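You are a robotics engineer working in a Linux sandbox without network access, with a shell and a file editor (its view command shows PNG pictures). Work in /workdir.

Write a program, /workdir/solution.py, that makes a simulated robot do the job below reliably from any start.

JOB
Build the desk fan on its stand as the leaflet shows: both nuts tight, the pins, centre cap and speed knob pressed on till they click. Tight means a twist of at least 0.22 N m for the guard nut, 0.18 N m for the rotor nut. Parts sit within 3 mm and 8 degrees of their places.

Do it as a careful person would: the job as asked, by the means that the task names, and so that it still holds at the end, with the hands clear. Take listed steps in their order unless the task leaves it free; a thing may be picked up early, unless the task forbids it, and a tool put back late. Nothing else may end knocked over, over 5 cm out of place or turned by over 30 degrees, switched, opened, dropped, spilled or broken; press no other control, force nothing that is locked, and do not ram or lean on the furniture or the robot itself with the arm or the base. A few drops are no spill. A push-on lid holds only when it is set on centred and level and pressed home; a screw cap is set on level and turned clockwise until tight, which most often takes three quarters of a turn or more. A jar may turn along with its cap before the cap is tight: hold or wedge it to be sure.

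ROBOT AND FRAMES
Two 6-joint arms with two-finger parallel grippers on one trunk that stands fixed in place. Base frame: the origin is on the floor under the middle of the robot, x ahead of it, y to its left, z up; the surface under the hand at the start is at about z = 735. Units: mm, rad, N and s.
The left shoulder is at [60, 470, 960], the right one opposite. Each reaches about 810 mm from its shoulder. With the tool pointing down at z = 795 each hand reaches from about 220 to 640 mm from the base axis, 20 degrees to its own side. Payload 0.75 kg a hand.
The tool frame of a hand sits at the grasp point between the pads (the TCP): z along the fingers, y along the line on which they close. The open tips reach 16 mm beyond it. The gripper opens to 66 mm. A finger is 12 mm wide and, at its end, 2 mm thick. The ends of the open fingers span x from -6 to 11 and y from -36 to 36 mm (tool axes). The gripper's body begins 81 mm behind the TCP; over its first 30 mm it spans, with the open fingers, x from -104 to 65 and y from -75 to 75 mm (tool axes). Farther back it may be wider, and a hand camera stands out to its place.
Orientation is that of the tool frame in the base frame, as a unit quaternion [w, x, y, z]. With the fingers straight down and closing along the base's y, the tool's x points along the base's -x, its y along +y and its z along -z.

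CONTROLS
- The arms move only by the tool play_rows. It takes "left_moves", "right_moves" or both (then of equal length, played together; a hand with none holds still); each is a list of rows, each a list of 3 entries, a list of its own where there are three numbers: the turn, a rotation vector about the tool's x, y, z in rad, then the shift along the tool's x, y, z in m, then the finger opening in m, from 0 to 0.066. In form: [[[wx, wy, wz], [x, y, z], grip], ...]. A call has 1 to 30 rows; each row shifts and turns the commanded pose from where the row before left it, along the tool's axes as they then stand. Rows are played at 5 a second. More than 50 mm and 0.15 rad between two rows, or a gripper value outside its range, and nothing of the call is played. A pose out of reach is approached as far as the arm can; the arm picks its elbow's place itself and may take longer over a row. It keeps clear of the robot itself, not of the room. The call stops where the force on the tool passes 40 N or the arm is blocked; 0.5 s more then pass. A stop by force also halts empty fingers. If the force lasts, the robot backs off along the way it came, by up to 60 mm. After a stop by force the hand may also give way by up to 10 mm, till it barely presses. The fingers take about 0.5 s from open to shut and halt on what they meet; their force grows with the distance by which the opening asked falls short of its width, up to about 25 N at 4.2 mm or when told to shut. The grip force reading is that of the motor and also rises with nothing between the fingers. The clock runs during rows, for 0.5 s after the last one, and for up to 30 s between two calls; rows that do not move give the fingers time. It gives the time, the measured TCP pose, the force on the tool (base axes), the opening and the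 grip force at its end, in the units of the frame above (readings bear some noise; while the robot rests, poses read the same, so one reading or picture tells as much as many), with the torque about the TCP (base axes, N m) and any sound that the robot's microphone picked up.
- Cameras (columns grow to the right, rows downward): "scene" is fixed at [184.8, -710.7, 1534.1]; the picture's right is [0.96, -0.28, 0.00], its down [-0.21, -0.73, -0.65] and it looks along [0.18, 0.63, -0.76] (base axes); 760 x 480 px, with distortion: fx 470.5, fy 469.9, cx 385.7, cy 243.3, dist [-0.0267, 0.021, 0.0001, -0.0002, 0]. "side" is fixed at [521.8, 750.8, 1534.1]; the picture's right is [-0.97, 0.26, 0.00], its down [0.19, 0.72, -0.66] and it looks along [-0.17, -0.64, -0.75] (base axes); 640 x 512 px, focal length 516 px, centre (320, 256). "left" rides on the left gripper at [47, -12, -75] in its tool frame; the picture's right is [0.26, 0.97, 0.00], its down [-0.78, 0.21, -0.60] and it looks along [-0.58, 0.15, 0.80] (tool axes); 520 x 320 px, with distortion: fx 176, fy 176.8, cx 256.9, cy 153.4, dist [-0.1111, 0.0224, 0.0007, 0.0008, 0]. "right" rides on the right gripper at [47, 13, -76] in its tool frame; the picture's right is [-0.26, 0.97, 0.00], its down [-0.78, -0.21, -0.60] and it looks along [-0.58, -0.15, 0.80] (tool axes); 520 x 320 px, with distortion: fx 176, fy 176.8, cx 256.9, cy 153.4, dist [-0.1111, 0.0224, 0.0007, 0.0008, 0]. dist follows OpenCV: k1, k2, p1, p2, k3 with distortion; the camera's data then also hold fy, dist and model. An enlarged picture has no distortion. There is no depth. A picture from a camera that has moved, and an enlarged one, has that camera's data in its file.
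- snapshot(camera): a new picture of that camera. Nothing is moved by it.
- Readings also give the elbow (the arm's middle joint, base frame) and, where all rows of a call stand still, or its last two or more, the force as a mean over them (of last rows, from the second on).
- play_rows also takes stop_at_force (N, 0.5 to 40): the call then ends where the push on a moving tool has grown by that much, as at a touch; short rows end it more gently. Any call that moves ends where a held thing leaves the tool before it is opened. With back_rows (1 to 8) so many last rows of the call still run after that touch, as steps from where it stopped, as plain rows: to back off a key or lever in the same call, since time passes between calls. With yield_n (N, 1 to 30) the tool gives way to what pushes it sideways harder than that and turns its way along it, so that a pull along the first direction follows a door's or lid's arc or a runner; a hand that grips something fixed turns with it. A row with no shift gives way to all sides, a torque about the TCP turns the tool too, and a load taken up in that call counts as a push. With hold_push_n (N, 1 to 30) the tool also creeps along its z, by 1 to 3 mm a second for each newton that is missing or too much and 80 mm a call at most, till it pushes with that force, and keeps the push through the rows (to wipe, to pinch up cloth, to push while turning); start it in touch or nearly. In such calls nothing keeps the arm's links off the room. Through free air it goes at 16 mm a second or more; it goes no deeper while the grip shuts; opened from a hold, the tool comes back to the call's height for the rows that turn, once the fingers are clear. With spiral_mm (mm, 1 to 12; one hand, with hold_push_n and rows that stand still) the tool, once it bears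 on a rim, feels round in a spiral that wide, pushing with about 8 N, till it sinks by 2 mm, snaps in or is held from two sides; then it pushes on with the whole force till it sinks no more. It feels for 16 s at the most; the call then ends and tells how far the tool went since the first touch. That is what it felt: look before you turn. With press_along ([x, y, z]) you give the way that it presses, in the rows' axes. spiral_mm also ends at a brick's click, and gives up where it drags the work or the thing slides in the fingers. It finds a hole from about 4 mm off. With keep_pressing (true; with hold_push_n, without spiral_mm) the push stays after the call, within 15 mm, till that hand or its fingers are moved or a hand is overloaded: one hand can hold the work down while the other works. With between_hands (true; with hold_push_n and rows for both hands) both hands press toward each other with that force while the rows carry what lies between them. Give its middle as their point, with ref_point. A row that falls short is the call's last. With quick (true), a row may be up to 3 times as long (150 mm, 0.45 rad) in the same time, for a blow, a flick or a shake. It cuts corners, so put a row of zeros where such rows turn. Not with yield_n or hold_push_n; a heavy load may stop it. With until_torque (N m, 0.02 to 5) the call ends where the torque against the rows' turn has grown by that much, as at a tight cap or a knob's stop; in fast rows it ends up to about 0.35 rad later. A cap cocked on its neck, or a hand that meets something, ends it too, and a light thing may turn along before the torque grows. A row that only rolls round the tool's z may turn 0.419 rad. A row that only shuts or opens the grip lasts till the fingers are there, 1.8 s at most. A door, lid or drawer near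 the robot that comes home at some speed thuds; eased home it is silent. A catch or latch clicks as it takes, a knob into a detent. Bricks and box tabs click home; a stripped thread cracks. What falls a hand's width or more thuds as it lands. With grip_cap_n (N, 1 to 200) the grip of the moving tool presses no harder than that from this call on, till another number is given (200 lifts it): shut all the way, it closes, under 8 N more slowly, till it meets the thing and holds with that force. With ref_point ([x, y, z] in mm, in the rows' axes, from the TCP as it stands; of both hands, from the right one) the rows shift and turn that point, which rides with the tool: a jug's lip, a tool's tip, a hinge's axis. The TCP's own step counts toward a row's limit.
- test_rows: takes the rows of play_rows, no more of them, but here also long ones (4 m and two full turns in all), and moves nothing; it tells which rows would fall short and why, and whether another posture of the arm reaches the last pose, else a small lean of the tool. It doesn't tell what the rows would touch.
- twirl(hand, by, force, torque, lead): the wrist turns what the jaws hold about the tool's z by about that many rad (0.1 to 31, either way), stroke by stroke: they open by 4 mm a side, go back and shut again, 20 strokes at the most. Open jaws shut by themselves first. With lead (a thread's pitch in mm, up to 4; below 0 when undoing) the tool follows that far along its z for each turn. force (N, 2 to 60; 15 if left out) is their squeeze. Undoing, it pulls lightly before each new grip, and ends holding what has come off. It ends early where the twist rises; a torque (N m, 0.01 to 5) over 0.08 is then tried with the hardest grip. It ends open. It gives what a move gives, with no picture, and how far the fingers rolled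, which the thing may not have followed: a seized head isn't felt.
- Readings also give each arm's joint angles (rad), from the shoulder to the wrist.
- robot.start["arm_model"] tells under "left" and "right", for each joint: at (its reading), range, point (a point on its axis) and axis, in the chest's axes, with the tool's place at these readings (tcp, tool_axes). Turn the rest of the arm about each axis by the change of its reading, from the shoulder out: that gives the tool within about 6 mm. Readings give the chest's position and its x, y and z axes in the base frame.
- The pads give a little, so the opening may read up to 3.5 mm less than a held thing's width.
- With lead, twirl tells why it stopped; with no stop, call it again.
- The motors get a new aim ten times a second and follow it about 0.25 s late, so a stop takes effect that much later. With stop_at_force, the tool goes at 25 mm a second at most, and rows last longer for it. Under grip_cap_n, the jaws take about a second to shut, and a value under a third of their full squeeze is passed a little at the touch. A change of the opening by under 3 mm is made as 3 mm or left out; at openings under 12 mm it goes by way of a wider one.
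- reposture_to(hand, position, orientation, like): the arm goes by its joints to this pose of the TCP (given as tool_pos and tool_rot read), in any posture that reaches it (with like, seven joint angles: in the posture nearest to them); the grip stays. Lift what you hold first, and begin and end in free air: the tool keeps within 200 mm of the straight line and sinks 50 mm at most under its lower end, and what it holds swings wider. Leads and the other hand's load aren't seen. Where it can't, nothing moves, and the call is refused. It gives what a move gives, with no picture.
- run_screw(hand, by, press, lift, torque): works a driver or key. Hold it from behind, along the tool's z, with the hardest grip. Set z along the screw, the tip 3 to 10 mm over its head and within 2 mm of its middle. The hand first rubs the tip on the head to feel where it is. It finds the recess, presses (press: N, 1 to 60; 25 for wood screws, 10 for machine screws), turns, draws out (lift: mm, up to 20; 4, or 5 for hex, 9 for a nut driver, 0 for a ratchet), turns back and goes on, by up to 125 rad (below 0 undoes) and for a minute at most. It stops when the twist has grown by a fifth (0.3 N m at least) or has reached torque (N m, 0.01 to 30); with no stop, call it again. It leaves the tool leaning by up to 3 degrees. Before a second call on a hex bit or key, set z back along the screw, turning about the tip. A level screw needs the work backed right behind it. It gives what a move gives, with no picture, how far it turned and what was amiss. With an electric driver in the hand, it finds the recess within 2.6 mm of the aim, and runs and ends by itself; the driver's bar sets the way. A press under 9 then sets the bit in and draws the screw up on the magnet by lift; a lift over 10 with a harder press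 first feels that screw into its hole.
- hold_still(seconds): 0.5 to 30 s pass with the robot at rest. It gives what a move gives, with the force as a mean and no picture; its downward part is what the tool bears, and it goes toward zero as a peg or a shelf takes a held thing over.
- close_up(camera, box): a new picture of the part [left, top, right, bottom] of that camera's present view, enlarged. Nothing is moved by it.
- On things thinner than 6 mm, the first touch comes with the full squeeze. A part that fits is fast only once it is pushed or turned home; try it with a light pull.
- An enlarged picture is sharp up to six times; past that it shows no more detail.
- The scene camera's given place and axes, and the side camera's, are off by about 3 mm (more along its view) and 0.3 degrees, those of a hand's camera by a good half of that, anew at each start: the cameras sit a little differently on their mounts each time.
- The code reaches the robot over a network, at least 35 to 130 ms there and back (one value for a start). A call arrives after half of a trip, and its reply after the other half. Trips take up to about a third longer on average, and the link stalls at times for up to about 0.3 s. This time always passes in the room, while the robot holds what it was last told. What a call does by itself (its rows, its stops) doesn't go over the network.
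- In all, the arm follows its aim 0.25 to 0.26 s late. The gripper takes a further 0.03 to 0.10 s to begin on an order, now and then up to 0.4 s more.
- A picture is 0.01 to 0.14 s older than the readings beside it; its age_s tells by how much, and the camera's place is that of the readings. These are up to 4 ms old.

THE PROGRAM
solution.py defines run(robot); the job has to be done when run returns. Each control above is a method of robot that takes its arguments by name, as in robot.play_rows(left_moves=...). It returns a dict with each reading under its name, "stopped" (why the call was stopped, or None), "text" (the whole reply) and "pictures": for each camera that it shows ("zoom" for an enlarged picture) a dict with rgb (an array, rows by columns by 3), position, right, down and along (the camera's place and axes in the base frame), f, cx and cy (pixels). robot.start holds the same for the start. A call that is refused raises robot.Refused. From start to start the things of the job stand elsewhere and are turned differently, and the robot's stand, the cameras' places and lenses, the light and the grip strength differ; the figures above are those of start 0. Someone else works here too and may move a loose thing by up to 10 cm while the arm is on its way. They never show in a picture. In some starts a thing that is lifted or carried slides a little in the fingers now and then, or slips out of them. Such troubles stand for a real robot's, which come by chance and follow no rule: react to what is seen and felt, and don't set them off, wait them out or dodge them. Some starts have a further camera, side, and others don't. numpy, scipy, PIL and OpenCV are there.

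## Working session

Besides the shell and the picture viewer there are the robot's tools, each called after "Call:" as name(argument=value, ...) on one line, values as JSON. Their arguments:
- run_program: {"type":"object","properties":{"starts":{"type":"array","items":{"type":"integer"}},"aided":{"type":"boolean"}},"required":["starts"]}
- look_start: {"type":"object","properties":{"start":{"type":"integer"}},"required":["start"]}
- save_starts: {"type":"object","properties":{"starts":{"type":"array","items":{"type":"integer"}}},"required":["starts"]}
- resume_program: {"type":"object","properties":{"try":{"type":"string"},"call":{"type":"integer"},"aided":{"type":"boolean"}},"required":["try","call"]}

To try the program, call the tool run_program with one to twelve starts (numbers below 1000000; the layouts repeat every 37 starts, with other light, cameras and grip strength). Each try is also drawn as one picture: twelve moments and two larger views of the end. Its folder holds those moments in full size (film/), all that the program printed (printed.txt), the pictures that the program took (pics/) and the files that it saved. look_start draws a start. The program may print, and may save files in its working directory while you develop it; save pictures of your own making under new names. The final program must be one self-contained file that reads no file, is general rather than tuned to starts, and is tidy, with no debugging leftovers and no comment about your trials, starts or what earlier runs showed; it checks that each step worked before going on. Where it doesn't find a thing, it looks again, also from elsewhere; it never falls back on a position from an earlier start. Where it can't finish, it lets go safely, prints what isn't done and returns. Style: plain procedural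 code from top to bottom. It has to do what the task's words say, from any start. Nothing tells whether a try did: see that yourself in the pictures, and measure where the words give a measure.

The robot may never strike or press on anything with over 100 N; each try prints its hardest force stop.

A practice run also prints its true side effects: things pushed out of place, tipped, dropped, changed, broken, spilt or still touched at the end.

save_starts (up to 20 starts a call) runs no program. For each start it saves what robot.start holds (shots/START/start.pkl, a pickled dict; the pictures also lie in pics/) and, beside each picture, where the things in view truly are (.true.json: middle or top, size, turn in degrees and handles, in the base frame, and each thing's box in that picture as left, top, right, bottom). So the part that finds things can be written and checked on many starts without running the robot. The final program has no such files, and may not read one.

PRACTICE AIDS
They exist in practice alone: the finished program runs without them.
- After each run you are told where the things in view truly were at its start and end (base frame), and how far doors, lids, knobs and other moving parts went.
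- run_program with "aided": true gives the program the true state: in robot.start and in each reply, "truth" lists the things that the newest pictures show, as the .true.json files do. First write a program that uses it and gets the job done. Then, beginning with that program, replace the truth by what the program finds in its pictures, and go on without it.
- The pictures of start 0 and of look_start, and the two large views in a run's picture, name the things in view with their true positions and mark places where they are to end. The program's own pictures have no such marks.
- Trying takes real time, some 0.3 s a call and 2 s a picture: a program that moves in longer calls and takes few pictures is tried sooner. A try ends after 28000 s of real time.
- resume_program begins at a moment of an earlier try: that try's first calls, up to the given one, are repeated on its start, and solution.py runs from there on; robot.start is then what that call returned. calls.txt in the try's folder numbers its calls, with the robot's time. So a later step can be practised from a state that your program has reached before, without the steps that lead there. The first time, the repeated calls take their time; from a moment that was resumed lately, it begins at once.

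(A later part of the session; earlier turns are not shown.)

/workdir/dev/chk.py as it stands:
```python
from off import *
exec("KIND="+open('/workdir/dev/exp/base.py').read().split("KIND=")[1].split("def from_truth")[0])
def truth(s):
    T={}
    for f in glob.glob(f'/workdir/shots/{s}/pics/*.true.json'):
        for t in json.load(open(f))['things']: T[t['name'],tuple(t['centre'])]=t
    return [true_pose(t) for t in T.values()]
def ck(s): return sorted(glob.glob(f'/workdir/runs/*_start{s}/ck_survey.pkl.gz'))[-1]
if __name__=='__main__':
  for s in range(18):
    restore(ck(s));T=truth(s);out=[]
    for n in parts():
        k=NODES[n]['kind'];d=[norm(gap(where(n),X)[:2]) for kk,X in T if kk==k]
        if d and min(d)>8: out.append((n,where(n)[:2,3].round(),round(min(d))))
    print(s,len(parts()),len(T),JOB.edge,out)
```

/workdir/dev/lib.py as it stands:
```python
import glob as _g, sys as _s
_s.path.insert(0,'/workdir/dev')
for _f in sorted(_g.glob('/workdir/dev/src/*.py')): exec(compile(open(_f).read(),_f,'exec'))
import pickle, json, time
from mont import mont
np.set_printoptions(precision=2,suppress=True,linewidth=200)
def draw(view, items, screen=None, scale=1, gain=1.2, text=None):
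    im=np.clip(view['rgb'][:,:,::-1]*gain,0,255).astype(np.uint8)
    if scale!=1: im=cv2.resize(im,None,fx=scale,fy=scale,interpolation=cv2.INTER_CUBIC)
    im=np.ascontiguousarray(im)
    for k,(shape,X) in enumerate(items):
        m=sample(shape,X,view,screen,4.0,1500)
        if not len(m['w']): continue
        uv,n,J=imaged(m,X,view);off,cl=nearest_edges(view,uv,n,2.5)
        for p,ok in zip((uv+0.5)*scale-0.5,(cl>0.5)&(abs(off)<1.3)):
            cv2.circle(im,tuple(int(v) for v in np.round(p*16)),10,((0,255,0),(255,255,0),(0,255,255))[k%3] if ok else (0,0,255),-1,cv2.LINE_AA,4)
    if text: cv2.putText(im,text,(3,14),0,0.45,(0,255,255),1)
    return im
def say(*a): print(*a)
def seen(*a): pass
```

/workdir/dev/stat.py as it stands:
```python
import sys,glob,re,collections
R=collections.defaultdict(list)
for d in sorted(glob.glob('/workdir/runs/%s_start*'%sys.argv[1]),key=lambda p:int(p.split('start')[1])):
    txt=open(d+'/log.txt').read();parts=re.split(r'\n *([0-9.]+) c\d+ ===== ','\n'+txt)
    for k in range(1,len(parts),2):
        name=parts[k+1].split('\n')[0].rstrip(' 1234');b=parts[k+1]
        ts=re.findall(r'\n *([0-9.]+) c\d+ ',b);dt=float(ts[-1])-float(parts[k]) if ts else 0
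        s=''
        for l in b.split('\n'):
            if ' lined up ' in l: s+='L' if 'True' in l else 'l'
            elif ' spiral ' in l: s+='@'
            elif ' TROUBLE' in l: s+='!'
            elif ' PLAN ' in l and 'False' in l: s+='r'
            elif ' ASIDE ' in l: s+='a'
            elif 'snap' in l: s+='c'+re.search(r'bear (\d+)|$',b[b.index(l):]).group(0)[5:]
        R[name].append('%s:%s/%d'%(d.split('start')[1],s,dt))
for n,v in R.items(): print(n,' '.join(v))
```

Call:
run_program(starts=[78,79,80,47,49,51,54,8,11,13,15,16], aided=true)

```text
start 78: the program ran to its end; ended at 1804 s after 1959 calls; force stops 0; side effects: none; picture: runs/031_start78/film.png
truly, at the start (base frame, mm): fan stand middle [500.0, 28.0, 818.0], turned 95.0 degrees; rear guard middle [672.0, 306.0, 757.0], turned -103.0 degrees; brass spacer middle [314.0, -29.0, 740.0], turned -163.0 degrees; rotor hub middle [300.0, 203.0, 744.0], turned -81.0 degrees; fan blade middle [291.0, -184.0, 748.0], turned 80.0 degrees; fan blade middle [386.0, -192.0, 748.0], turned -117.0 degrees; fan blade middle [301.0, -273.0, 748.0], turned 104.0 degrees; fan blade middle [327.0, 49.0, 748.0], turned -128.0 degrees; hub cover middle [394.0, 168.0, 742.0], turned -167.0 degrees; front guard middle [542.0, -205.0, 768.0], turned -179.0 degrees; guard nut middle [320.0, 130.0, 741.0], turned -90.0 degrees; rotor nut middle [275.0, 423.0, 745.0], turned 71.0 degrees; guard pin middle [469.0, -335.0, 742.0], turned -42.0 degrees; guard pin middle [327.0, -343.0, 742.0], turned -26.0 degrees; guard pin middle [402.0, -260.0, 742.0], turned 114.0 degrees; guard pin middle [346.0, -98.0, 742.0], turned 10.0 degrees
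truly, at the end (base frame, mm): fan stand middle [354.0, 24.0, 818.0], turned 100.0 degrees; rear guard middle [320.0, 18.0, 852.0], turned -77.0 degrees; brass spacer middle [320.0, 17.0, 851.0], turned -150.0 degrees; rotor hub middle [320.0, 18.0, 865.0], turned -174.0 degrees; fan blade middle [274.0, 17.0, 873.0], turned -172.0 degrees; fan blade middle [365.0, 18.0, 873.0], turned 5.0 degrees; fan blade middle [321.0, -28.0, 873.0], turned -83.0 degrees; fan blade middle [319.0, 64.0, 873.0], turned 97.0 degrees; hub cover middle [320.0, 18.0, 881.0], turned 178.0 degrees; front guard middle [320.0, 18.0, 904.0], turned -167.0 degrees; guard nut middle [320.0, 18.0, 839.0], turned -113.0 degrees; rotor nut middle [320.0, 18.0, 899.0], turned 10.0 degrees; guard pin middle [404.0, -36.0, 880.0], turned -58.0 degrees; guard pin middle [235.0, 71.0, 880.0], turned -153.0 degrees; guard pin middle [266.0, -67.0, 880.0], turned -104.0 degrees; guard pin middle [373.0, 102.0, 880.0], turned 99.0 degrees
The fan is built.

start 79: the program ran to its end; ended at 1690 s after 1832 calls; force stops 0; side effects: none; picture: runs/031_start79/film.png
truly, at the start (base frame, mm): fan stand middle [463.0, 79.0, 818.0], turned -89.0 degrees; rear guard middle [539.0, 296.0, 757.0], turned -178.0 degrees; brass spacer middle [512.0, 511.0, 740.0], turned 9.0 degrees; rotor hub middle [310.0, 401.0, 744.0], turned 155.0 degrees; fan blade middle [325.0, -45.0, 748.0], turned 80.0 degrees; fan blade middle [604.0, -52.0, 748.0], turned -14.0 degrees; fan blade middle [292.0, -176.0, 748.0], turned -85.0 degrees; fan blade middle [514.0, -346.0, 748.0], turned -74.0 degrees; hub cover middle [270.0, 230.0, 742.0], turned 150.0 degrees; front guard middle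 [535.0, -190.0, 768.0], turned -90.0 degrees; guard nut middle [305.0, 102.0, 741.0], turned -175.0 degrees; rotor nut middle [385.0, 225.0, 745.0], turned 25.0 degrees; guard pin middle [383.0, -144.0, 742.0], turned 20.0 degrees; guard pin middle [347.0, -259.0, 742.0], turned -177.0 degrees; guard pin middle [290.0, -248.0, 742.0], turned -139.0 degrees; guard pin middle [414.0, -42.0, 742.0], turned -26.0 degrees
truly, at the end (base frame, mm): fan stand middle [353.0, 58.0, 818.0], turned -157.0 degrees; rear guard middle [366.0, 25.0, 852.0], turned 116.0 degrees; brass spacer middle [366.0, 26.0, 851.0], turned -41.0 degrees; rotor hub middle [366.0, 25.0, 865.0], turned 21.0 degrees; fan blade middle [355.0, 70.0, 873.0], turned 110.0 degrees; fan blade middle [322.0, 13.0, 873.0], turned -159.0 degrees; fan blade middle [411.0, 37.0, 873.0], turned 21.0 degrees; fan blade middle [378.0, -19.0, 873.0], turned -69.0 degrees; hub cover middle [367.0, 26.0, 881.0], turned 157.0 degrees; front guard middle [366.0, 25.0, 904.0], turned -64.0 degrees; guard nut middle [367.0, 25.0, 839.0], turned -150.0 degrees; rotor nut middle [367.0, 25.0, 899.0], turned 2.0 degrees; guard pin middle [399.0, 120.0, 880.0], turned 115.0 degrees; guard pin middle [334.0, -69.0, 880.0], turned -90.0 degrees; guard pin middle [272.0, 58.0, 880.0], turned -161.0 degrees; guard pin middle [461.0, -7.0, 880.0], turned -37.0 degrees
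The fan is built.

start 80: the program ran to its end; ended at 1396 s after 1615 calls; force stops 0; side effects: none; picture: runs/031_start80/film.png
truly, at the start (base frame, mm): fan stand middle [509.0, 18.0, 818.0], turned -176.0 degrees; rear guard middle [539.0, 385.0, 757.0], turned -54.0 degrees; brass spacer middle [291.0, 405.0, 740.0], turned 42.0 degrees; rotor hub middle [355.0, 95.0, 744.0], turned -124.0 degrees; fan blade middle [366.0, -1.0, 748.0], turned -42.0 degrees; fan blade middle [291.0, 5.0, 748.0], turned -89.0 degrees; fan blade middle [374.0, -103.0, 748.0], turned 67.0 degrees; fan blade middle [388.0, -231.0, 748.0], turned -91.0 degrees; hub cover middle [356.0, 261.0, 742.0], turned -48.0 degrees; front guard middle [538.0, -195.0, 768.0], turned -87.0 degrees; guard nut middle [264.0, 164.0, 741.0], turned 76.0 degrees; rotor nut middle [292.0, 493.0, 745.0], turned -65.0 degrees; guard pin middle [485.0, -333.0, 742.0], turned -141.0 degrees; guard pin middle [277.0, -265.0, 742.0], turned 145.0 degrees; guard pin middle [391.0, -396.0, 742.0], turned 47.0 degrees; guard pin middle [601.0, -326.0, 742.0], turned -176.0 degrees
truly, at the end (base frame, mm): fan stand middle [377.0, 105.0, 818.0], turned -155.0 degrees; rear guard middle [391.0, 73.0, 852.0], turned -64.0 degrees; brass spacer middle [391.0, 73.0, 851.0], turned -109.0 degrees; rotor hub middle [391.0, 73.0, 865.0], turned -159.0 degrees; fan blade middle [404.0, 29.0, 873.0], turned -68.0 degrees; fan blade middle [436.0, 85.0, 873.0], turned 21.0 degrees; fan blade middle [380.0, 118.0, 873.0], turned 109.0 degrees; fan blade middle [347.0, 61.0, 873.0], turned -159.0 degrees; hub cover middle [392.0, 74.0, 881.0], turned -104.0 degrees; front guard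 middle [391.0, 73.0, 904.0], turned 26.0 degrees; guard nut middle [391.0, 73.0, 839.0], turned 29.0 degrees; rotor nut middle [391.0, 73.0, 899.0], turned -129.0 degrees; guard pin middle [485.0, -333.0, 742.0], turned -141.0 degrees; guard pin middle [297.0, 106.0, 880.0], turned 144.0 degrees; guard pin middle [424.0, 167.0, 880.0], turned 67.0 degrees; guard pin middle [358.0, -21.0, 880.0], turned -92.0 degrees
solution.py:1625: RuntimeWarning: invalid value encountered in arccos
  say("PLAN", name, way["hand"], "cost %.2f" % way["cost"], way["final"], way["goal"][:3, 3].round(), "tilt", (np.arccos(-np.array([(where(name) @ way["grip"])[2, 2], (way["goal"] @ way["grip"])[2, 2]])) / DEG).round())  # dev
Stopped because no way to bring the pin 4 to its place. Not done: pin 4, cap.

start 47: the program ran to its end; ended at 1654 s after 1741 calls; force stops 1, the hardest at 40 N; side effects: none; picture: runs/031_start47/film.png
truly, at the start (base frame, mm): fan stand middle [495.0, -69.0, 818.0], turned 2.0 degrees; rear guard middle [541.0, 201.0, 757.0], turned -74.0 degrees; brass spacer middle [326.0, 283.0, 740.0], turned 39.0 degrees; rotor hub middle [345.0, -93.0, 744.0], turned -108.0 degrees; fan blade middle [325.0, -180.0, 748.0], turned -91.0 degrees; fan blade middle [383.0, -201.0, 748.0], turned -90.0 degrees; fan blade middle [288.0, -323.0, 748.0], turned -96.0 degrees; fan blade middle [396.0, -319.0, 748.0], turned -86.0 degrees; hub cover middle [318.0, 104.0, 742.0], turned -84.0 degrees; front guard middle [596.0, -398.0, 768.0], turned 100.0 degrees; guard nut middle [327.0, 7.0, 741.0], turned -45.0 degrees; rotor nut middle [390.0, 200.0, 745.0], turned 72.0 degrees; guard pin middle [323.0, -381.0, 742.0], turned 0.0 degrees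; guard pin middle [466.0, -314.0, 742.0], turned -78.0 degrees; guard pin middle [415.0, -386.0, 742.0], turned -109.0 degrees; guard pin middle [256.0, -150.0, 742.0], turned -161.0 degrees
truly, at the end (base frame, mm): fan stand middle [370.0, -86.0, 818.0], turned -172.0 degrees; rear guard middle [375.0, -122.0, 852.0], turned -172.0 degrees; brass spacer middle [375.0, -121.0, 851.0], turned 5.0 degrees; rotor hub middle [375.0, -121.0, 865.0], turned -86.0 degrees; fan blade middle [329.0, -119.0, 873.0], turned -176.0 degrees; fan blade middle [375.0, -75.0, 873.0], turned 96.0 degrees; fan blade middle [421.0, -121.0, 873.0], turned 6.0 degrees; fan blade middle [372.0, -167.0, 873.0], turned -88.0 degrees; hub cover middle [374.0, -121.0, 881.0], turned -116.0 degrees; front guard middle [375.0, -122.0, 904.0], turned 98.0 degrees; guard nut middle [375.0, -121.0, 839.0], turned -4.0 degrees; rotor nut middle [375.0, -121.0, 899.0], turned -63.0 degrees; guard pin middle [435.0, -41.0, 880.0], turned 41.0 degrees; guard pin middle [455.0, -181.0, 880.0], turned -50.0 degrees; guard pin middle [295.0, -62.0, 881.0], turned 138.0 degrees; guard pin middle [316.0, -202.0, 880.0], turned -154.0 degrees
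The fan is built.

start 49: the program ran to its end; ended at 1893 s after 1858 calls; force stops 0; side effects: none; picture: runs/031_start49/film.png
truly, at the start (base frame, mm): fan stand middle [526.0, -4.0, 818.0], turned 73.0 degrees; rear guard middle [510.0, 221.0, 757.0], turned -80.0 degrees; brass spacer middle [336.0, 166.0, 740.0], turned -140.0 degrees; rotor hub middle [319.0, 459.0, 744.0], turned -73.0 degrees; fan blade middle [565.0, -392.0, 748.0], turned -7.0 degrees; fan blade middle [289.0, -304.0, 748.0], turned 7.0 degrees; fan blade middle [287.0, 6.0, 748.0], turned 154.0 degrees; fan blade middle [301.0, -77.0, 748.0], turned -166.0 degrees; hub cover middle [254.0, 317.0, 742.0], turned -73.0 degrees; front guard middle [523.0, -217.0, 768.0], turned -87.0 degrees; guard nut middle [327.0, 109.0, 741.0], turned -86.0 degrees; rotor nut middle [235.0, 136.0, 745.0], turned -85.0 degrees; guard pin middle [376.0, -297.0, 742.0], turned -139.0 degrees; guard pin middle [429.0, -414.0, 742.0], turned -45.0 degrees; guard pin middle [367.0, -134.0, 742.0], turned 153.0 degrees; guard pin middle [223.0, -370.0, 742.0], turned 37.0 degrees
truly, at the end (base frame, mm): fan stand middle [285.0, -50.0, 818.0], turned 169.0 degrees; rear guard middle [279.0, -85.0, 852.0], turned -101.0 degrees; brass spacer middle [278.0, -84.0, 851.0], turned 117.0 degrees; rotor hub middle [278.0, -84.0, 865.0], turned 75.0 degrees; fan blade middle [321.0, -101.0, 873.0], turned -15.0 degrees; fan blade middle [262.0, -127.0, 873.0], turned -105.0 degrees; fan blade middle [236.0, -67.0, 873.0], turned 164.0 degrees; fan blade middle [296.0, -42.0, 873.0], turned 73.0 degrees; hub cover middle [279.0, -85.0, 881.0], turned -7.0 degrees; front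 guard middle [279.0, -84.0, 904.0], turned -101.0 degrees; guard nut middle [278.0, -84.0, 839.0], turned -61.0 degrees; rotor nut middle [278.0, -84.0, 899.0], turned 156.0 degrees; guard pin middle [196.0, -141.0, 880.0], turned -176.0 degrees; guard pin middle [335.0, -168.0, 880.0], turned -66.0 degrees; guard pin middle [223.0, -2.0, 881.0], turned 151.0 degrees; guard pin middle [362.0, -29.0, 881.0], turned -144.0 degrees
The fan is built.

start 51: the program ran to its end; ended at 1543 s after 1651 calls; force stops 0; side effects: none; picture: runs/031_start51/film.png
truly, at the start (base frame, mm): fan stand middle [435.0, -72.0, 818.0], turned -169.0 degrees; rear guard middle [526.0, 201.0, 757.0], turned -90.0 degrees; brass spacer middle [346.0, 127.0, 740.0], turned -104.0 degrees; rotor hub middle [294.0, -119.0, 744.0], turned 173.0 degrees; fan blade middle [303.0, -264.0, 748.0], turned -90.0 degrees; fan blade middle [579.0, -115.0, 748.0], turned -3.0 degrees; fan blade middle [249.0, -371.0, 748.0], turned 118.0 degrees; fan blade middle [578.0, -432.0, 748.0], turned -33.0 degrees; hub cover middle [448.0, 376.0, 742.0], turned 18.0 degrees; front guard middle [485.0, -290.0, 768.0], turned -90.0 degrees; guard nut middle [297.0, 56.0, 741.0], turned -83.0 degrees; rotor nut middle [304.0, 116.0, 745.0], turned -3.0 degrees; guard pin middle [430.0, -465.0, 742.0], turned 138.0 degrees; guard pin middle [234.0, -230.0, 742.0], turned 158.0 degrees; guard pin middle [230.0, -143.0, 742.0], turned -105.0 degrees; guard pin middle [329.0, -380.0, 742.0], turned 49.0 degrees
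truly, at the end (base frame, mm): fan stand middle [297.0, -28.0, 818.0], turned 173.0 degrees; rear guard middle [292.0, -63.0, 852.0], turned -97.0 degrees; brass spacer middle [292.0, -63.0, 851.0], turned -78.0 degrees; rotor hub middle [293.0, -63.0, 865.0], turned 170.0 degrees; fan blade middle [249.0, -49.0, 873.0], turned 168.0 degrees; fan blade middle [280.0, -107.0, 873.0], turned -100.0 degrees; fan blade middle [337.0, -74.0, 873.0], turned -8.0 degrees; fan blade middle [305.0, -19.0, 873.0], turned 80.0 degrees; hub cover middle [293.0, -62.0, 881.0], turned 12.0 degrees; front guard middle [293.0, -63.0, 904.0], turned -97.0 degrees; guard nut middle [293.0, -63.0, 839.0], turned -102.0 degrees; rotor nut middle [293.0, -63.0, 899.0], turned 55.0 degrees; guard pin middle [371.0, -2.0, 880.0], turned -2.0 degrees; guard pin middle [213.0, -124.0, 880.0], turned -133.0 degrees; guard pin middle [231.0, 16.0, 880.0], turned 165.0 degrees; guard pin middle [354.0, -142.0, 880.0], turned -68.0 degrees
The fan is built.

start 54: the program ran to its end; ended at 1635 s after 1724 calls; force stops 1, the hardest at 45 N; side effects: none; picture: runs/031_start54/film.png
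truly, at the start (base frame, mm): fan stand middle [443.0, 54.0, 818.0], turned 12.0 degrees; rear guard middle [550.0, 306.0, 757.0], turned -160.0 degrees; brass spacer middle [578.0, 1.0, 740.0], turned -30.0 degrees; rotor hub middle [290.0, 406.0, 744.0], turned -130.0 degrees; fan blade middle [299.0, 125.0, 748.0], turned 15.0 degrees; fan blade middle [271.0, -80.0, 748.0], turned 171.0 degrees; fan blade middle [280.0, 12.0, 748.0], turned 154.0 degrees; fan blade middle [277.0, -256.0, 748.0], turned 142.0 degrees; hub cover middle [384.0, 364.0, 742.0], turned -76.0 degrees; front guard middle [529.0, -203.0, 768.0], turned -149.0 degrees; guard nut middle [382.0, 230.0, 741.0], turned -102.0 degrees; rotor nut middle [433.0, 545.0, 745.0], turned 143.0 degrees; guard pin middle [532.0, -358.0, 742.0], turned -42.0 degrees; guard pin middle [293.0, -169.0, 742.0], turned -131.0 degrees; guard pin middle [226.0, -331.0, 742.0], turned 124.0 degrees; guard pin middle [230.0, -393.0, 742.0], turned 116.0 degrees
truly, at the end (base frame, mm): fan stand middle [294.0, -15.0, 818.0], turned 14.0 degrees; rear guard middle [287.0, 18.0, 852.0], turned 104.0 degrees; brass spacer middle [286.0, 18.0, 851.0], turned 20.0 degrees; rotor hub middle [286.0, 19.0, 865.0], turned 100.0 degrees; fan blade middle [332.0, 22.0, 873.0], turned 10.0 degrees; fan blade middle [289.0, -27.0, 873.0], turned -80.0 degrees; fan blade middle [282.0, 65.0, 873.0], turned 100.0 degrees; fan blade middle [240.0, 15.0, 873.0], turned -170.0 degrees; hub cover middle [286.0, 19.0, 881.0], turned -132.0 degrees; front guard middle [287.0, 19.0, 904.0], turned -76.0 degrees; guard nut middle [286.0, 19.0, 839.0], turned -119.0 degrees; rotor nut middle [286.0, 19.0, 899.0], turned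 50.0 degrees; guard pin middle [338.0, 104.0, 880.0], turned -77.0 degrees; guard pin middle [373.0, -33.0, 880.0], turned -54.0 degrees; guard pin middle [236.0, -68.0, 880.0], turned -145.0 degrees; guard pin middle [201.0, 69.0, 880.0], turned 170.0 degrees
The fan is built.

start 8: the program ran to its end; ended at 1527 s after 1637 calls; force stops 0; side effects: none; picture: runs/031_start8/film.png
truly, at the start (base frame, mm): fan stand middle [601.0, 117.0, 818.0], turned 82.0 degrees; rear guard middle [611.0, 362.0, 757.0], turned -179.0 degrees; brass spacer middle [491.0, 425.0, 740.0], turned -102.0 degrees; rotor hub middle [418.0, 283.0, 744.0], turned -119.0 degrees; fan blade middle [319.0, -33.0, 748.0], turned 82.0 degrees; fan blade middle [609.0, -68.0, 748.0], turned 32.0 degrees; fan blade middle [392.0, -243.0, 748.0], turned -126.0 degrees; fan blade middle [408.0, -90.0, 748.0], turned -160.0 degrees; hub cover middle [364.0, 469.0, 742.0], turned -10.0 degrees; front guard middle [631.0, -227.0, 768.0], turned -87.0 degrees; guard nut middle [434.0, 176.0, 741.0], turned -67.0 degrees; rotor nut middle [338.0, 148.0, 745.0], turned 122.0 degrees; guard pin middle [478.0, -443.0, 742.0], turned -161.0 degrees; guard pin middle [489.0, -246.0, 742.0], turned 147.0 degrees; guard pin middle [323.0, -112.0, 742.0], turned 91.0 degrees; guard pin middle [394.0, -330.0, 742.0], turned 59.0 degrees
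truly, at the end (base frame, mm): fan stand middle [389.0, 158.0, 818.0], turned 161.0 degrees; rear guard middle [378.0, 125.0, 852.0], turned 162.0 degrees; brass spacer middle [378.0, 124.0, 851.0], turned -134.0 degrees; rotor hub middle [378.0, 125.0, 865.0], turned -113.0 degrees; fan blade middle [418.0, 102.0, 873.0], turned -23.0 degrees; fan blade middle [400.0, 165.0, 873.0], turned 66.0 degrees; fan blade middle [356.0, 84.0, 873.0], turned -113.0 degrees; fan blade middle [337.0, 146.0, 873.0], turned 158.0 degrees; hub cover middle [378.0, 124.0, 881.0], turned -70.0 degrees; front guard middle [377.0, 126.0, 904.0], turned -18.0 degrees; guard nut middle [378.0, 125.0, 839.0], turned -74.0 degrees; rotor nut middle [378.0, 125.0, 899.0], turned 80.0 degrees; guard pin middle [332.0, 214.0, 880.0], turned 125.0 degrees; guard pin middle [423.0, 36.0, 881.0], turned -77.0 degrees; guard pin middle [467.0, 170.0, 880.0], turned 10.0 degrees; guard pin middle [288.0, 80.0, 881.0], turned -139.0 degrees
solution.py:1625: RuntimeWarning: invalid value encountered in arccos
  say("PLAN", name, way["hand"], "cost %.2f" % way["cost"], way["final"], way["goal"][:3, 3].round(), "tilt", (np.arccos(-np.array([(where(name) @ way["grip"])[2, 2], (way["goal"] @ way["grip"])[2, 2]])) / DEG).round())  # dev
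The fan is built.

start 11: the program ran to its end; ended at 1605 s after 1755 calls; force stops 0; side effects: none; picture: runs/031_start11/film.png
truly, at the start (base frame, mm): fan stand middle [493.0, 45.0, 818.0], turned -98.0 degrees; rear guard middle [481.0, 404.0, 757.0], turned 3.0 degrees; brass spacer middle [288.0, 260.0, 740.0], turned 60.0 degrees; rotor hub middle [398.0, 265.0, 744.0], turned -86.0 degrees; fan blade middle [299.0, 94.0, 748.0], turned 62.0 degrees; fan blade middle [291.0, 7.0, 748.0], turned -10.0 degrees; fan blade middle [260.0, -167.0, 748.0], turned -162.0 degrees; fan blade middle [349.0, -186.0, 748.0], turned -90.0 degrees; hub cover middle [335.0, 353.0, 742.0], turned 173.0 degrees; front guard middle [510.0, -182.0, 768.0], turned -161.0 degrees; guard nut middle [233.0, 197.0, 741.0], turned 167.0 degrees; rotor nut middle [240.0, 339.0, 745.0], turned 138.0 degrees; guard pin middle [494.0, -363.0, 742.0], turned 104.0 degrees; guard pin middle [329.0, -274.0, 742.0], turned 160.0 degrees; guard pin middle [434.0, -351.0, 742.0], turned -51.0 degrees; guard pin middle [220.0, 32.0, 742.0], turned 92.0 degrees
truly, at the end (base frame, mm): fan stand middle [295.0, 53.0, 818.0], turned -164.0 degrees; rear guard middle [305.0, 19.0, 852.0], turned -72.0 degrees; brass spacer middle [305.0, 19.0, 851.0], turned 37.0 degrees; rotor hub middle [305.0, 19.0, 865.0], turned -78.0 degrees; fan blade middle [299.0, 65.0, 873.0], turned 103.0 degrees; fan blade middle [310.0, -26.0, 873.0], turned -77.0 degrees; fan blade middle [350.0, 25.0, 873.0], turned 13.0 degrees; fan blade middle [259.0, 15.0, 873.0], turned -170.0 degrees; hub cover middle [305.0, 20.0, 881.0], turned 138.0 degrees; front guard middle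 [304.0, 20.0, 904.0], turned -162.0 degrees; guard nut middle [305.0, 19.0, 839.0], turned -121.0 degrees; rotor nut middle [305.0, 19.0, 899.0], turned -144.0 degrees; guard pin middle [216.0, 65.0, 881.0], turned 176.0 degrees; guard pin middle [394.0, -26.0, 881.0], turned -39.0 degrees; guard pin middle [259.0, -70.0, 880.0], turned -90.0 degrees; guard pin middle [350.0, 108.0, 880.0], turned 82.0 degrees
The fan is built.

start 13: the program ran to its end; ended at 1483 s after 1628 calls; force stops 0; side effects: none; picture: runs/031_start13/film.png
truly, at the start (base frame, mm): fan stand middle [358.0, 96.0, 818.0], turned 87.0 degrees; rear guard middle [538.0, 321.0, 757.0], turned -102.0 degrees; brass spacer middle [498.0, -29.0, 740.0], turned -123.0 degrees; rotor hub middle [345.0, 282.0, 744.0], turned -91.0 degrees; fan blade middle [342.0, -193.0, 748.0], turned 2.0 degrees; fan blade middle [626.0, 114.0, 748.0], turned -40.0 degrees; fan blade middle [623.0, 26.0, 748.0], turned -11.0 degrees; fan blade middle [535.0, 103.0, 748.0], turned 125.0 degrees; hub cover middle [499.0, 492.0, 742.0], turned 29.0 degrees; front guard middle [528.0, -160.0, 768.0], turned -93.0 degrees; guard nut middle [362.0, 497.0, 741.0], turned -154.0 degrees; rotor nut middle [282.0, 585.0, 745.0], turned 39.0 degrees; guard pin middle [338.0, -75.0, 742.0], turned -160.0 degrees; guard pin middle [281.0, -96.0, 742.0], turned 105.0 degrees; guard pin middle [400.0, -19.0, 742.0], turned 93.0 degrees; guard pin middle [558.0, -335.0, 742.0], turned 126.0 degrees
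truly, at the end (base frame, mm): fan stand middle [351.0, 101.0, 818.0], turned 84.0 degrees; rear guard middle [315.0, 104.0, 852.0], turned 174.0 degrees; brass spacer middle [316.0, 105.0, 851.0], turned -91.0 degrees; rotor hub middle [316.0, 104.0, 865.0], turned 170.0 degrees; fan blade middle [271.0, 116.0, 873.0], turned 172.0 degrees; fan blade middle [304.0, 60.0, 873.0], turned -98.0 degrees; fan blade middle [360.0, 91.0, 873.0], turned -12.0 degrees; fan blade middle [327.0, 149.0, 873.0], turned 82.0 degrees; hub cover middle [315.0, 104.0, 881.0], turned -35.0 degrees; front guard middle [316.0, 103.0, 904.0], turned -96.0 degrees; guard nut middle [316.0, 104.0, 839.0], turned 153.0 degrees; rotor nut middle [316.0, 104.0, 899.0], turned -56.0 degrees; guard pin middle [379.0, 26.0, 880.0], turned -59.0 degrees; guard pin middle [238.0, 40.0, 881.0], turned -168.0 degrees; guard pin middle [252.0, 181.0, 880.0], turned 172.0 degrees; guard pin middle [392.0, 167.0, 880.0], turned 56.0 degrees
solution.py:1625: RuntimeWarning: invalid value encountered in arccos
  say("PLAN", name, way["hand"], "cost %.2f" % way["cost"], way["final"], way["goal"][:3, 3].round(), "tilt", (np.arccos(-np.array([(where(name) @ way["grip"])[2, 2], (way["goal"] @ way["grip"])[2, 2]])) / DEG).round())  # dev
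The fan is built.

start 15: the program ran to its end; ended at 1505 s after 1631 calls; force stops 0; side effects: none; picture: runs/031_start15/film.png
truly, at the start (base frame, mm): fan stand middle [585.0, 85.0, 818.0], turned -89.0 degrees; rear guard middle [628.0, 308.0, 757.0], turned -171.0 degrees; brass spacer middle [461.0, 235.0, 740.0], turned -13.0 degrees; rotor hub middle [370.0, 303.0, 744.0], turned -51.0 degrees; fan blade middle [409.0, -54.0, 748.0], turned -43.0 degrees; fan blade middle [345.0, 94.0, 748.0], turned 76.0 degrees; fan blade middle [357.0, -213.0, 748.0], turned 39.0 degrees; fan blade middle [438.0, -190.0, 748.0], turned -93.0 degrees; hub cover middle [554.0, 541.0, 742.0], turned -166.0 degrees; front guard middle [587.0, -153.0, 768.0], turned -92.0 degrees; guard nut middle [360.0, 465.0, 741.0], turned -11.0 degrees; rotor nut middle [702.0, 451.0, 745.0], turned 61.0 degrees; guard pin middle [331.0, -339.0, 742.0], turned -95.0 degrees; guard pin middle [413.0, 50.0, 742.0], turned -179.0 degrees; guard pin middle [396.0, 14.0, 742.0], turned -88.0 degrees; guard pin middle [450.0, 16.0, 742.0], turned -166.0 degrees
truly, at the end (base frame, mm): fan stand middle [389.0, 257.0, 818.0], turned 139.0 degrees; rear guard middle [366.0, 230.0, 852.0], turned 139.0 degrees; brass spacer middle [367.0, 230.0, 851.0], turned -20.0 degrees; rotor hub middle [366.0, 230.0, 865.0], turned -46.0 degrees; fan blade middle [396.0, 195.0, 873.0], turned -44.0 degrees; fan blade middle [330.0, 202.0, 873.0], turned -135.0 degrees; fan blade middle [337.0, 266.0, 873.0], turned 135.0 degrees; fan blade middle [401.0, 260.0, 873.0], turned 46.0 degrees; hub cover middle [366.0, 231.0, 881.0], turned 145.0 degrees; front guard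 middle [367.0, 229.0, 904.0], turned -131.0 degrees; guard nut middle [366.0, 230.0, 839.0], turned -49.0 degrees; rotor nut middle [366.0, 230.0, 899.0], turned -32.0 degrees; guard pin middle [267.0, 222.0, 881.0], turned 180.0 degrees; guard pin middle [466.0, 237.0, 880.0], turned 34.0 degrees; guard pin middle [374.0, 130.0, 880.0], turned -86.0 degrees; guard pin middle [359.0, 329.0, 880.0], turned 78.0 degrees
solution.py:1625: RuntimeWarning: invalid value encountered in arccos
  say("PLAN", name, way["hand"], "cost %.2f" % way["cost"], way["final"], way["goal"][:3, 3].round(), "tilt", (np.arccos(-np.array([(where(name) @ way["grip"])[2, 2], (way["goal"] @ way["grip"])[2, 2]])) / DEG).round())  # dev
The fan is built.

start 16: the program ran to its end; ended at 1657 s after 1719 calls; force stops 0; side effects: none; picture: runs/031_start16/film.png
truly, at the start (base frame, mm): fan stand middle [445.0, 36.0, 818.0], turned -92.0 degrees; rear guard middle [480.0, 280.0, 757.0], turned -90.0 degrees; brass spacer middle [315.0, 165.0, 740.0], turned 81.0 degrees; rotor hub middle [308.0, 248.0, 744.0], turned 84.0 degrees; fan blade middle [276.0, -83.0, 748.0], turned -122.0 degrees; fan blade middle [279.0, 9.0, 748.0], turned 70.0 degrees; fan blade middle [278.0, -226.0, 748.0], turned -78.0 degrees; fan blade middle [347.0, -224.0, 748.0], turned -95.0 degrees; hub cover middle [296.0, 342.0, 742.0], turned 40.0 degrees; front guard middle [531.0, -164.0, 768.0], turned -4.0 degrees; guard nut middle [308.0, 516.0, 741.0], turned 28.0 degrees; rotor nut middle [233.0, 169.0, 745.0], turned -76.0 degrees; guard pin middle [432.0, -293.0, 742.0], turned -134.0 degrees; guard pin middle [372.0, -111.0, 742.0], turned -18.0 degrees; guard pin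 middle [479.0, -350.0, 742.0], turned -17.0 degrees; guard pin middle [379.0, -68.0, 742.0], turned 161.0 degrees
truly, at the end (base frame, mm): fan stand middle [318.0, 20.0, 818.0], turned 96.0 degrees; rear guard middle [282.0, 16.0, 852.0], turned -173.0 degrees; brass spacer middle [283.0, 16.0, 851.0], turned -62.0 degrees; rotor hub middle [283.0, 16.0, 865.0], turned -178.0 degrees; fan blade middle [280.0, -30.0, 873.0], turned -87.0 degrees; fan blade middle [329.0, 13.0, 873.0], turned 2.0 degrees; fan blade middle [286.0, 62.0, 873.0], turned 92.0 degrees; fan blade middle [237.0, 20.0, 873.0], turned 180.0 degrees; hub cover middle [283.0, 17.0, 881.0], turned 93.0 degrees; front guard middle [283.0, 16.0, 904.0], turned 7.0 degrees; guard nut middle [283.0, 16.0, 839.0], turned -47.0 degrees; rotor nut middle [283.0, 16.0, 899.0], turned -118.0 degrees; guard pin middle [343.0, 95.0, 880.0], turned -100.0 degrees; guard pin middle [221.0, -64.0, 880.0], turned -144.0 degrees; guard pin middle [361.0, -46.0, 880.0], turned -57.0 degrees; guard pin middle [203.0, 77.0, 880.0], turned 132.0 degrees
The fan is built.
```

```bash
cd /workdir; for d in runs/031_start*; do echo "## $(basename $d) $(tail -1 $d/log.txt | cut -c1-40)"; awk '/=====/{s=$4" "$5} /TROUBLE|thud|crack|passed its limit|blocked|MISSING ..[a-z]/{print "  ["s"]",$0}' $d/log.txt | sed 's/; the commanded pose.*//; s/  */ /g' | cut -c1-170 | head -8; done; python dev/stat.py 031
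```

```text
## 031_start11 1605.3 c1755 end; real 3665
 [stand ] 67.6 c81 TROUBLE the blade 3 is not where it was
## 031_start13 1483.1 c1628 end; real 3218
 [pin 4] 1353.5 c1478 TROUBLE the pin 4 is not where it was
## 031_start15 1504.6 c1631 end; real 3186
## 031_start16 1656.7 c1719 end; real 3606
 [hub ] 554.4 c511 TROUBLE the hub is not where it was
## 031_start47 1654.1 c1741 end; real 3544
 [stand ] 91.8 c99 < play_rows stopped in row 1 (right hand): the force on the tool passed its limit at 40 N (the readings are from after the stop)
 [knob ] 219.5 c166 TROUBLE the knob is not where it was
 [rear guard] 344.2 c300 TROUBLE the rear guard is not in the hand as it should be
## 031_start49 1893.0 c1858 end; real 3930
 [blade 1] 699.8 c665 TROUBLE the blade 1 does not sit right
 [pin 4] 1610.7 c1589 TROUBLE the fingers did not close on the pin 4
## 031_start51 1543.1 c1651 end; real 3445
 [pin 4] 1403.9 c1485 TROUBLE the pin 4 is not where it was
## 031_start54 1634.6 c1724 end; real 3546
 [pin 2] 1227.6 c1347 < play_rows stopped in row 1 (right hand): the force on the tool passed its limit at 45 N (the readings are from after the stop)
 [pin 2] 1227.6 c1347 TROUBLE the right arm was stopped: stopped in row 1 (right hand): the force on the tool passed its limit at 45 N (the readings are from after the st
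## 031_start78 1803.3 c1959 end; real 4246
 [cover ] 855.2 c967 TROUBLE out of the left arm's reach
 [pin 3] 1458.2 c1650 TROUBLE the pin 3 did not click
## 031_start79 1690.0 c1832 end; real 3803
 [rear guard] 240.3 c215 TROUBLE the rear guard is not where it was
 [rotor nut] 1006.3 c1151 TROUBLE the left hand is far from where it should be
## 031_start8 1527.1 c1637 end; real 3339
## 031_start80 1395.7 c1615 end; real 3232
 [stand ] 50.3 c67 TROUBLE the hub is not where it was
 [pin 4] 1334.7 c1559 TROUBLE no way to bring the pin 4 to its place
 [pin 4] 1348.8 c1571 TROUBLE no way to bring the pin 4 to its place
 [pin 4] 1357.9 c1581 TROUBLE no way to bring the pin 4 to its place
 [pin 4] 1366.5 c1591 TROUBLE no way to bring the pin 4 to its place
 [pin 4] 1375.7 c1601 TROUBLE no way to bring the pin 4 to its place
 [pin 4] 1386.0 c1611 TROUBLE no way to bring the pin 4 to its place
stand 8:aaa/180 11:aa!aa/179 13:/40 15:aaa/160 16:aaaa/211 47:aaaa/209 49:aaaa/225 51:aaa/149 54:aaa/145 78:aa/117 79:aaa/197 80:a!aaa/156
knob 8:L@c15/44 11:Lc15/34 13:lL@c15/89 15:L@c15/49 16:Lc19/36 47:!Lc15/59 49:L@c15/46 51:lc19/44 54:rlc15/70 78:lc15/43 79:Lc15/33 80:lc23/41
rear guard 8:L/38 11:aLL/67 13:aal/106 15:aLL/69 16:L/42 47:al@!L/144 49:l/46 51:lL/48 54:l/45 78:aal/97 79:!l/76 80:aL/53
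guard nut 8:l/190 11:l/207 13:l/201 15:L/190 16:l/201 47:l/206 49:L/206 51:l/195 54:L/209 78:l/199 79:L/189 80:l/202
spacer 8:L@/48 11:LL@/57 13:Ll/51 15:LL/48 16:ll/56 47:rLL/73 49:l@/71 51:lL@/56 54:lL/56 78:lL/47 79:Ll/50 80:LL/42
hub 8:LL/47 11:lL/44 13:LL/46 15:LL/51 16:!l@LL/87 47:Ll/45 49:LL/52 51:lL/50 54:Ll/46 78:lL/48 79:l@/50 80:ll/46
blade 8:rl@/68 8:l/49 8:rL/70 8:lL/59 11:L/49 11:rl/73 11:L/49 11:l@/50 13:L/40 13:l/44 13:rL/70 13:L/51 15:l/41 15:rL/70 15:L/46 15:rL/77 16:l/50 16:l@/56 16:l@/53 16:l@/57 47:L/40 47:L@/59 47:L/42 47:l@/64 49:l!L/105 49:l/51 49:l@l@/93 49:l/45 51:L/41 51:L/39 51:l@/68 51:L@/54 54:l/45 54:rl/61 54:L@/47 54:l/56 78:l@L/77 78:l/47 78:l@/47 78:rL/64 79:L/42 79:rl/74 79:l/46 79:L/42 80:l/37 80:L/39 80:rl@/81 80:L/44
cover 8:lL/53 11:lL/49 13:LL/46 15:lL/50 16:lL/49 47:LL/44 49:lL/54 51:lLl/66 54:LL/49 78:Ll@!lL/134 79:Ll/50 80:LL@/45
rotor nut 8:l@/220 11:rL/261 13:L/182 15:rL/207 16:rL/281 47:rL/226 49:rl@/310 51:rl/222 54:L/197 78:L/229 79:L!/261 80:l/220
front guard 8:l/58 11:l/53 13:L/46 15:rL/72 16:L/47 47:l/50 49:L/50 51:L/44 54:l/54 78:l/53 79:L/52 80:L/48
pin 8:lc11/90 8:rLc19/103 8:lc15/79 8:Lc11/66 11:L@c15/93 11:L@c19/86 11:L@c15/83 11:rLc11/110 13:lc19/81 13:rLc15/103 13:rLc15/95 13:r!Lc19/130 15:Lc15/85 15:rLc7/95 15:Lc19/63 15:Lc11/64 16:lc15/77 16:Lc11/66 16:rLc11/104 16:rLc15/118 47:Lc7/50 47:rLc11/90 47:Lc19/66 47:rLc15/115 49:rLc15/96 49:Lc7/51 49:Lc7/61 49:r!rlc7/265 51:Lc19/66 51:rlc19/110 51:Lc15/90 51:r!Lc11/139 54:rLc19/106 54:r!rLc19/158 54:rLc19/118 54:rLc11/110 78:Lc15/87 78:lc7/48 78:L@!L@L@lc19/263 78:rLc15/114 79:Lc11/73 79:rLc19/132 79:Lc15/103 79:rrLc15/155 80:Lc15/67 80:rL@c11/115 80:rLc19/91 80:!!!!!!/61
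cap 8:Lc/56 11:Lc15/54 13:Lc11/56 15:lc15/59 16:Lc11/58 47:Lc11/62 49:Lc19/60 51:lc7/55 54:lc11/57 78:l@c11/79 79:Lc11/57
```

```bash
cd /workdir && grep -E "PLAN|ASIDE|SITE|=====|TROUBLE|GONE|MISS" runs/031_start80/log.txt | cut -c1-150 | tail -50; cat dev/off.py; cat dev/dry.py
```

```text
 495.3 c556 PLAN hub left cost 0.13 True [403.  65. 856.] tilt [0. 0.]
 541.5 c628 ===== blade 1
 541.5 c628 PLAN blade 1 left cost 0.14 True [419.  73. 860.] tilt [0. 0.]
 579.4 c697 ===== blade 2
 579.4 c697 PLAN blade 2 right cost 1.47 True [388.  58. 860.] tilt [28. 28.]
 619.2 c762 ===== blade 3
 619.2 c762 PLAN blade 3 right cost 5.89 False [ 301. -144.  735.] tilt [28. 28.]
 643.4 c778 PLAN blade 3 left cost 1.66 True [395.  80. 860.] tilt [28. 28.]
 701.1 c851 ===== blade 4
 701.1 c851 PLAN blade 4 left cost 2.52 True [407.  53. 860.] tilt [0. 0.]
 745.3 c919 ===== cover
 745.3 c919 PLAN cover left cost 0.04 True [400.  69. 874.] tilt [0. 0.]
 791.0 c985 ===== rotor nut
 791.0 c985 PLAN rotor nut left cost 0.93 True [400.  69. 889.] tilt [0. 0.]
1011.5 c1236 ===== front guard
1011.5 c1236 PLAN front guard right cost 1.17 True [394.  71. 870.] tilt [28. 28.]
1059.8 c1298 ===== pin 1
1059.8 c1298 PLAN pin 1 right cost 4.16 True [358. -23. 881.] tilt [28. 63.]
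1108.2 c1353 PLAN press right cost 0.08 0.0
1126.9 c1374 ===== pin 2
1126.9 c1374 PLAN pin 2 right cost 5.33 False [ 299. -164.  741.] tilt [nan  1.]
1158.7 c1388 PLAN pin 2 left cost 3.11 True [426. 165. 880.] tilt [28. 63.]
1227.1 c1446 PLAN press left cost 0.01 0.0
1242.8 c1465 ===== pin 3
1242.8 c1465 PLAN pin 3 right cost 5.32 False [ 325. -139.  741.] tilt [ 9. 10.]
1270.8 c1481 PLAN pin 3 left cost 2.94 True [299. 105. 880.] tilt [36. 54.]
1316.5 c1538 PLAN press left cost 0.00 0.0
1334.7 c1559 ===== pin 4
1334.7 c1559 PLAN pin 4 left cost inf True [487.  38. 881.] tilt [ 36. 126.]
1334.7 c1559 TROUBLE no way to bring the pin 4 to its place
1348.8 c1571 GONE []
1348.8 c1571 MISSING []
1348.8 c1571 PLAN pin 4 left cost inf True [487.  38. 881.] tilt [ 36. 127.]
1348.8 c1571 TROUBLE no way to bring the pin 4 to its place
1357.9 c1581 GONE []
1357.9 c1581 MISSING []
1357.9 c1581 PLAN pin 4 left cost inf True [487.  38. 881.] tilt [ 36. 127.]
1357.9 c1581 TROUBLE no way to bring the pin 4 to its place
1366.5 c1591 GONE []
1366.5 c1591 MISSING []
1366.5 c1591 PLAN pin 4 left cost inf True [487.  38. 881.] tilt [ 36. 127.]
1366.5 c1591 TROUBLE no way to bring the pin 4 to its place
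1375.7 c1601 GONE []
1375.7 c1601 MISSING []
1375.7 c1601 PLAN pin 4 left cost inf True [487.  38. 881.] tilt [ 36. 127.]
1375.7 c1601 TROUBLE no way to bring the pin 4 to its place
1386.0 c1611 GONE []
1386.0 c1611 MISSING []
1386.0 c1611 PLAN pin 4 left cost inf True [487.  38. 881.] tilt [ 36. 127.]
1386.0 c1611 TROUBLE no way to bring the pin 4 to its place
# offline: restore a checkpoint and stub the robot
from lib import *
import gzip
def restore(path):
    n,a,c,job,*_=pickle.load(gzip.open(path));NODES.clear();NODES.update(n);ARMS.update(a);CAMERAS.update(c);vars(JOB).update(job)
def plot(items=(),name='a'):
    im=np.dstack([JOB.ground*90+40]*3).astype(np.uint8)
    for n in parts():
        cv2.polylines(im,[footprint(shape_of(n),where(n))],True,(0,255,255),1);cv2.putText(im,n,tuple(footprint(shape_of(n),where(n))[0,0]),0,0.4,(255,255,255),1)
    for s,X in list(JOB.walls)+list(items): cv2.polylines(im,[footprint(s,X)],True,(0,0,255),1)
    return im
def pic(path):
    j=json.load(open(path[:-3]+'json'));j['rgb']=cv2.imread(path)[:,:,::-1].copy();return j
def last_scan(run,cam='scene'):
    fs=sorted(glob.glob(run+'/pics/*_zoom.png'));X=where(cam+' camera');t=[]
    for f in fs[::-1]:
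        j=json.load(open(f[:-3]+'json'))
        if norm(np.array(j['position'])-X[:3,3])<20: t.append(view_of(pic(f),X))
        elif t: break
    return top_view(cam,X[:3,3],t[:10])
import glob
# kinematic dry run from the survey checkpoints: python dry.py starts [jitter seed]
import sys,glob as _g;sys.path.insert(0,'/workdir/dev')
exec(open('/workdir/dev/lib.py').read());exec(open('/workdir/dev/off.py').read().replace('from lib import *',''));exec(open('/workdir/dev/chk.py').read().replace('from off import *','').split("if __name__")[0])
import warnings;warnings.simplefilter('ignore')
LOG=[];W={}
def say(*a): LOG.append(' '.join(str(x) for x in a))
def checkpoint(*a): pass
def state(*a): pass
def rel(*a): return ''
def lead(hand,path,opening=None,rest=0):
    a=ARMS[hand];a['q']=path[-1];a['aim']=path[-1];a['opening']=a['opening'] if opening is None else opening
    return {'stopped':None,'text':''}
follow=lead
def bear(*a,**k): pass
def set_fingers(hand,opening,wait=2,**o): ARMS[hand]['opening']=opening;ARMS[hand]['width']=opening or W['w']-1;return {'stopped':None}
_grasp=grasp
def grasp(name,way): W['w']=way['width'];W['n']+=1;_grasp(name,way)
def look(*a,**k): return {'match':1}
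def look_at_fan(*a,**k): pass
def take_stock(): pass
def loosen(*a): pass
def enter(hand,name,seat,gate): line_up(hand,name,seat,gate);push_to(hand,tool_for(name,seat,max(gate-5.5,seat[2,3]-2)),2)
def press(hand,point,forces,sink):
    if forces[-1]>20: JOB.clicks+=1
def feel_round(hand): pass
def check_seat(*a): pass
def screw_on(name):
    hand,seat=bring(name);enter(hand,name,seat,FITS[name][1]);push_to(hand,tool_for(name,seat,seat[2,3]));release(hand,name)
_release=release
def release(hand,name):
    kind=NODES[name]['kind'];base=FITS[kind][0];X=fan_for(kind)@nearest_seat(name)
    let_go(hand,name,base);NODES[name]['pose']=inv(where(base))@X
def put_down(hand,name,X):
    travel(hand, raised(X @ inv(NODES[name]["pose"]), 18));slide_to(hand,X @ inv(NODES[name]["pose"]));let_go(hand,name,None);NODES[name]['pose']=NODES[name]['rest']=X
RACK={2:(468,-296),6:(371,-341),7:(374,-542),12:(323,-388),13:(371,-294),15:(419,-293),16:(319,-343),17:(323,-340),3:(371,-389),11:(323,-343)}
def prepare(s,jit=0):
    restore(ck(s));JOB.robot=SimpleNamespace(Refused=ZeroDivisionError);JOB.tried=[];JOB.cov*=1e-6
    T=truth(s);pins=[X for k,X in T if k=='pin']
    if s in(10,12,13):
        for k,X in enumerate(pins): NODES['pin %d'%(k+1)].update(pose=X,rest=X)
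    if 'spacer' not in NODES:
        X=[X for k,X in T if k=='spacer'][0];add_node('spacer',None,X,spread(0.01,0.01),kind='spacer',rest=X)
    if s in RACK: NODES['rack']['pose']=upright(*RACK[s],735)
    if s==11: JOB.edge=195;JOB.ground[:45]=0
def load(s):
    n,a,j=pickle.load(open(f'/tmp/pre{s}.pkl','rb'));NODES.clear();NODES.update(n);ARMS.update(a);vars(JOB).update(j);JOB.robot=SimpleNamespace(Refused=ZeroDivisionError);W['n']=0
def jitter(rng,n=3):
    for name in rng.permutation([p for p in loose_parts() if 'guard'!=p[-5:]])[:n]:
        spots,_=free_spots(name);d=norm((spots-where(name))[:,:2,3],axis=1);k=np.flatnonzero((d<100)&(d>50))
        if len(k): NODES[name]['pose']=NODES[name]['rest']=spots[rng.choice(k)]
def dry(s,jit=0):
    prepare(s);LOG.clear();W['n']=0;t=time.process_time();res='ok';rng=np.random.default_rng(jit*100+s)
    if jit: jitter(rng,8)
    for name in STEPS:
        say('=====',name);JOB.clicks=0
        pickle.dump((NODES,ARMS,{k:v for k,v in vars(JOB).items() if k!='robot'}),open(f'/tmp/pre{s}.pkl','wb'))
        try: carry_out(name)
        except Trouble as e: res='FAIL %s: %s'%(name,e);break
    site=[l for l in LOG if l.startswith('SITE')][0]
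    hard=[' '.join(l.split()[1:3])[:8].replace(' l','').replace(' r','')+'='+l.split('cost ')[1].split()[0][:3] for l in LOG if l.startswith('PLAN') and 'True' in l and float(l.split('cost ')[1].split()[0])>3.5]
    print(s,'e%d'%JOB.edge,site.split('->')[1].split('cost')[0],'aside',sum(l.startswith('ASIDE') for l in LOG),'grips',W['n'],'%.0fs'%(time.process_time()-t),res,hard,flush=True)
    open(f'/tmp/dry{s}.txt','w').write('\n'.join(LOG))
    cv2.imwrite(f'/tmp/dry{s}.png',plot(JOB.planned)[:,100:1250])
if __name__=='__main__':
    for s in eval(sys.argv[1]): dry(s,int(sys.argv[2]) if len(sys.argv)>2 else 0)
```

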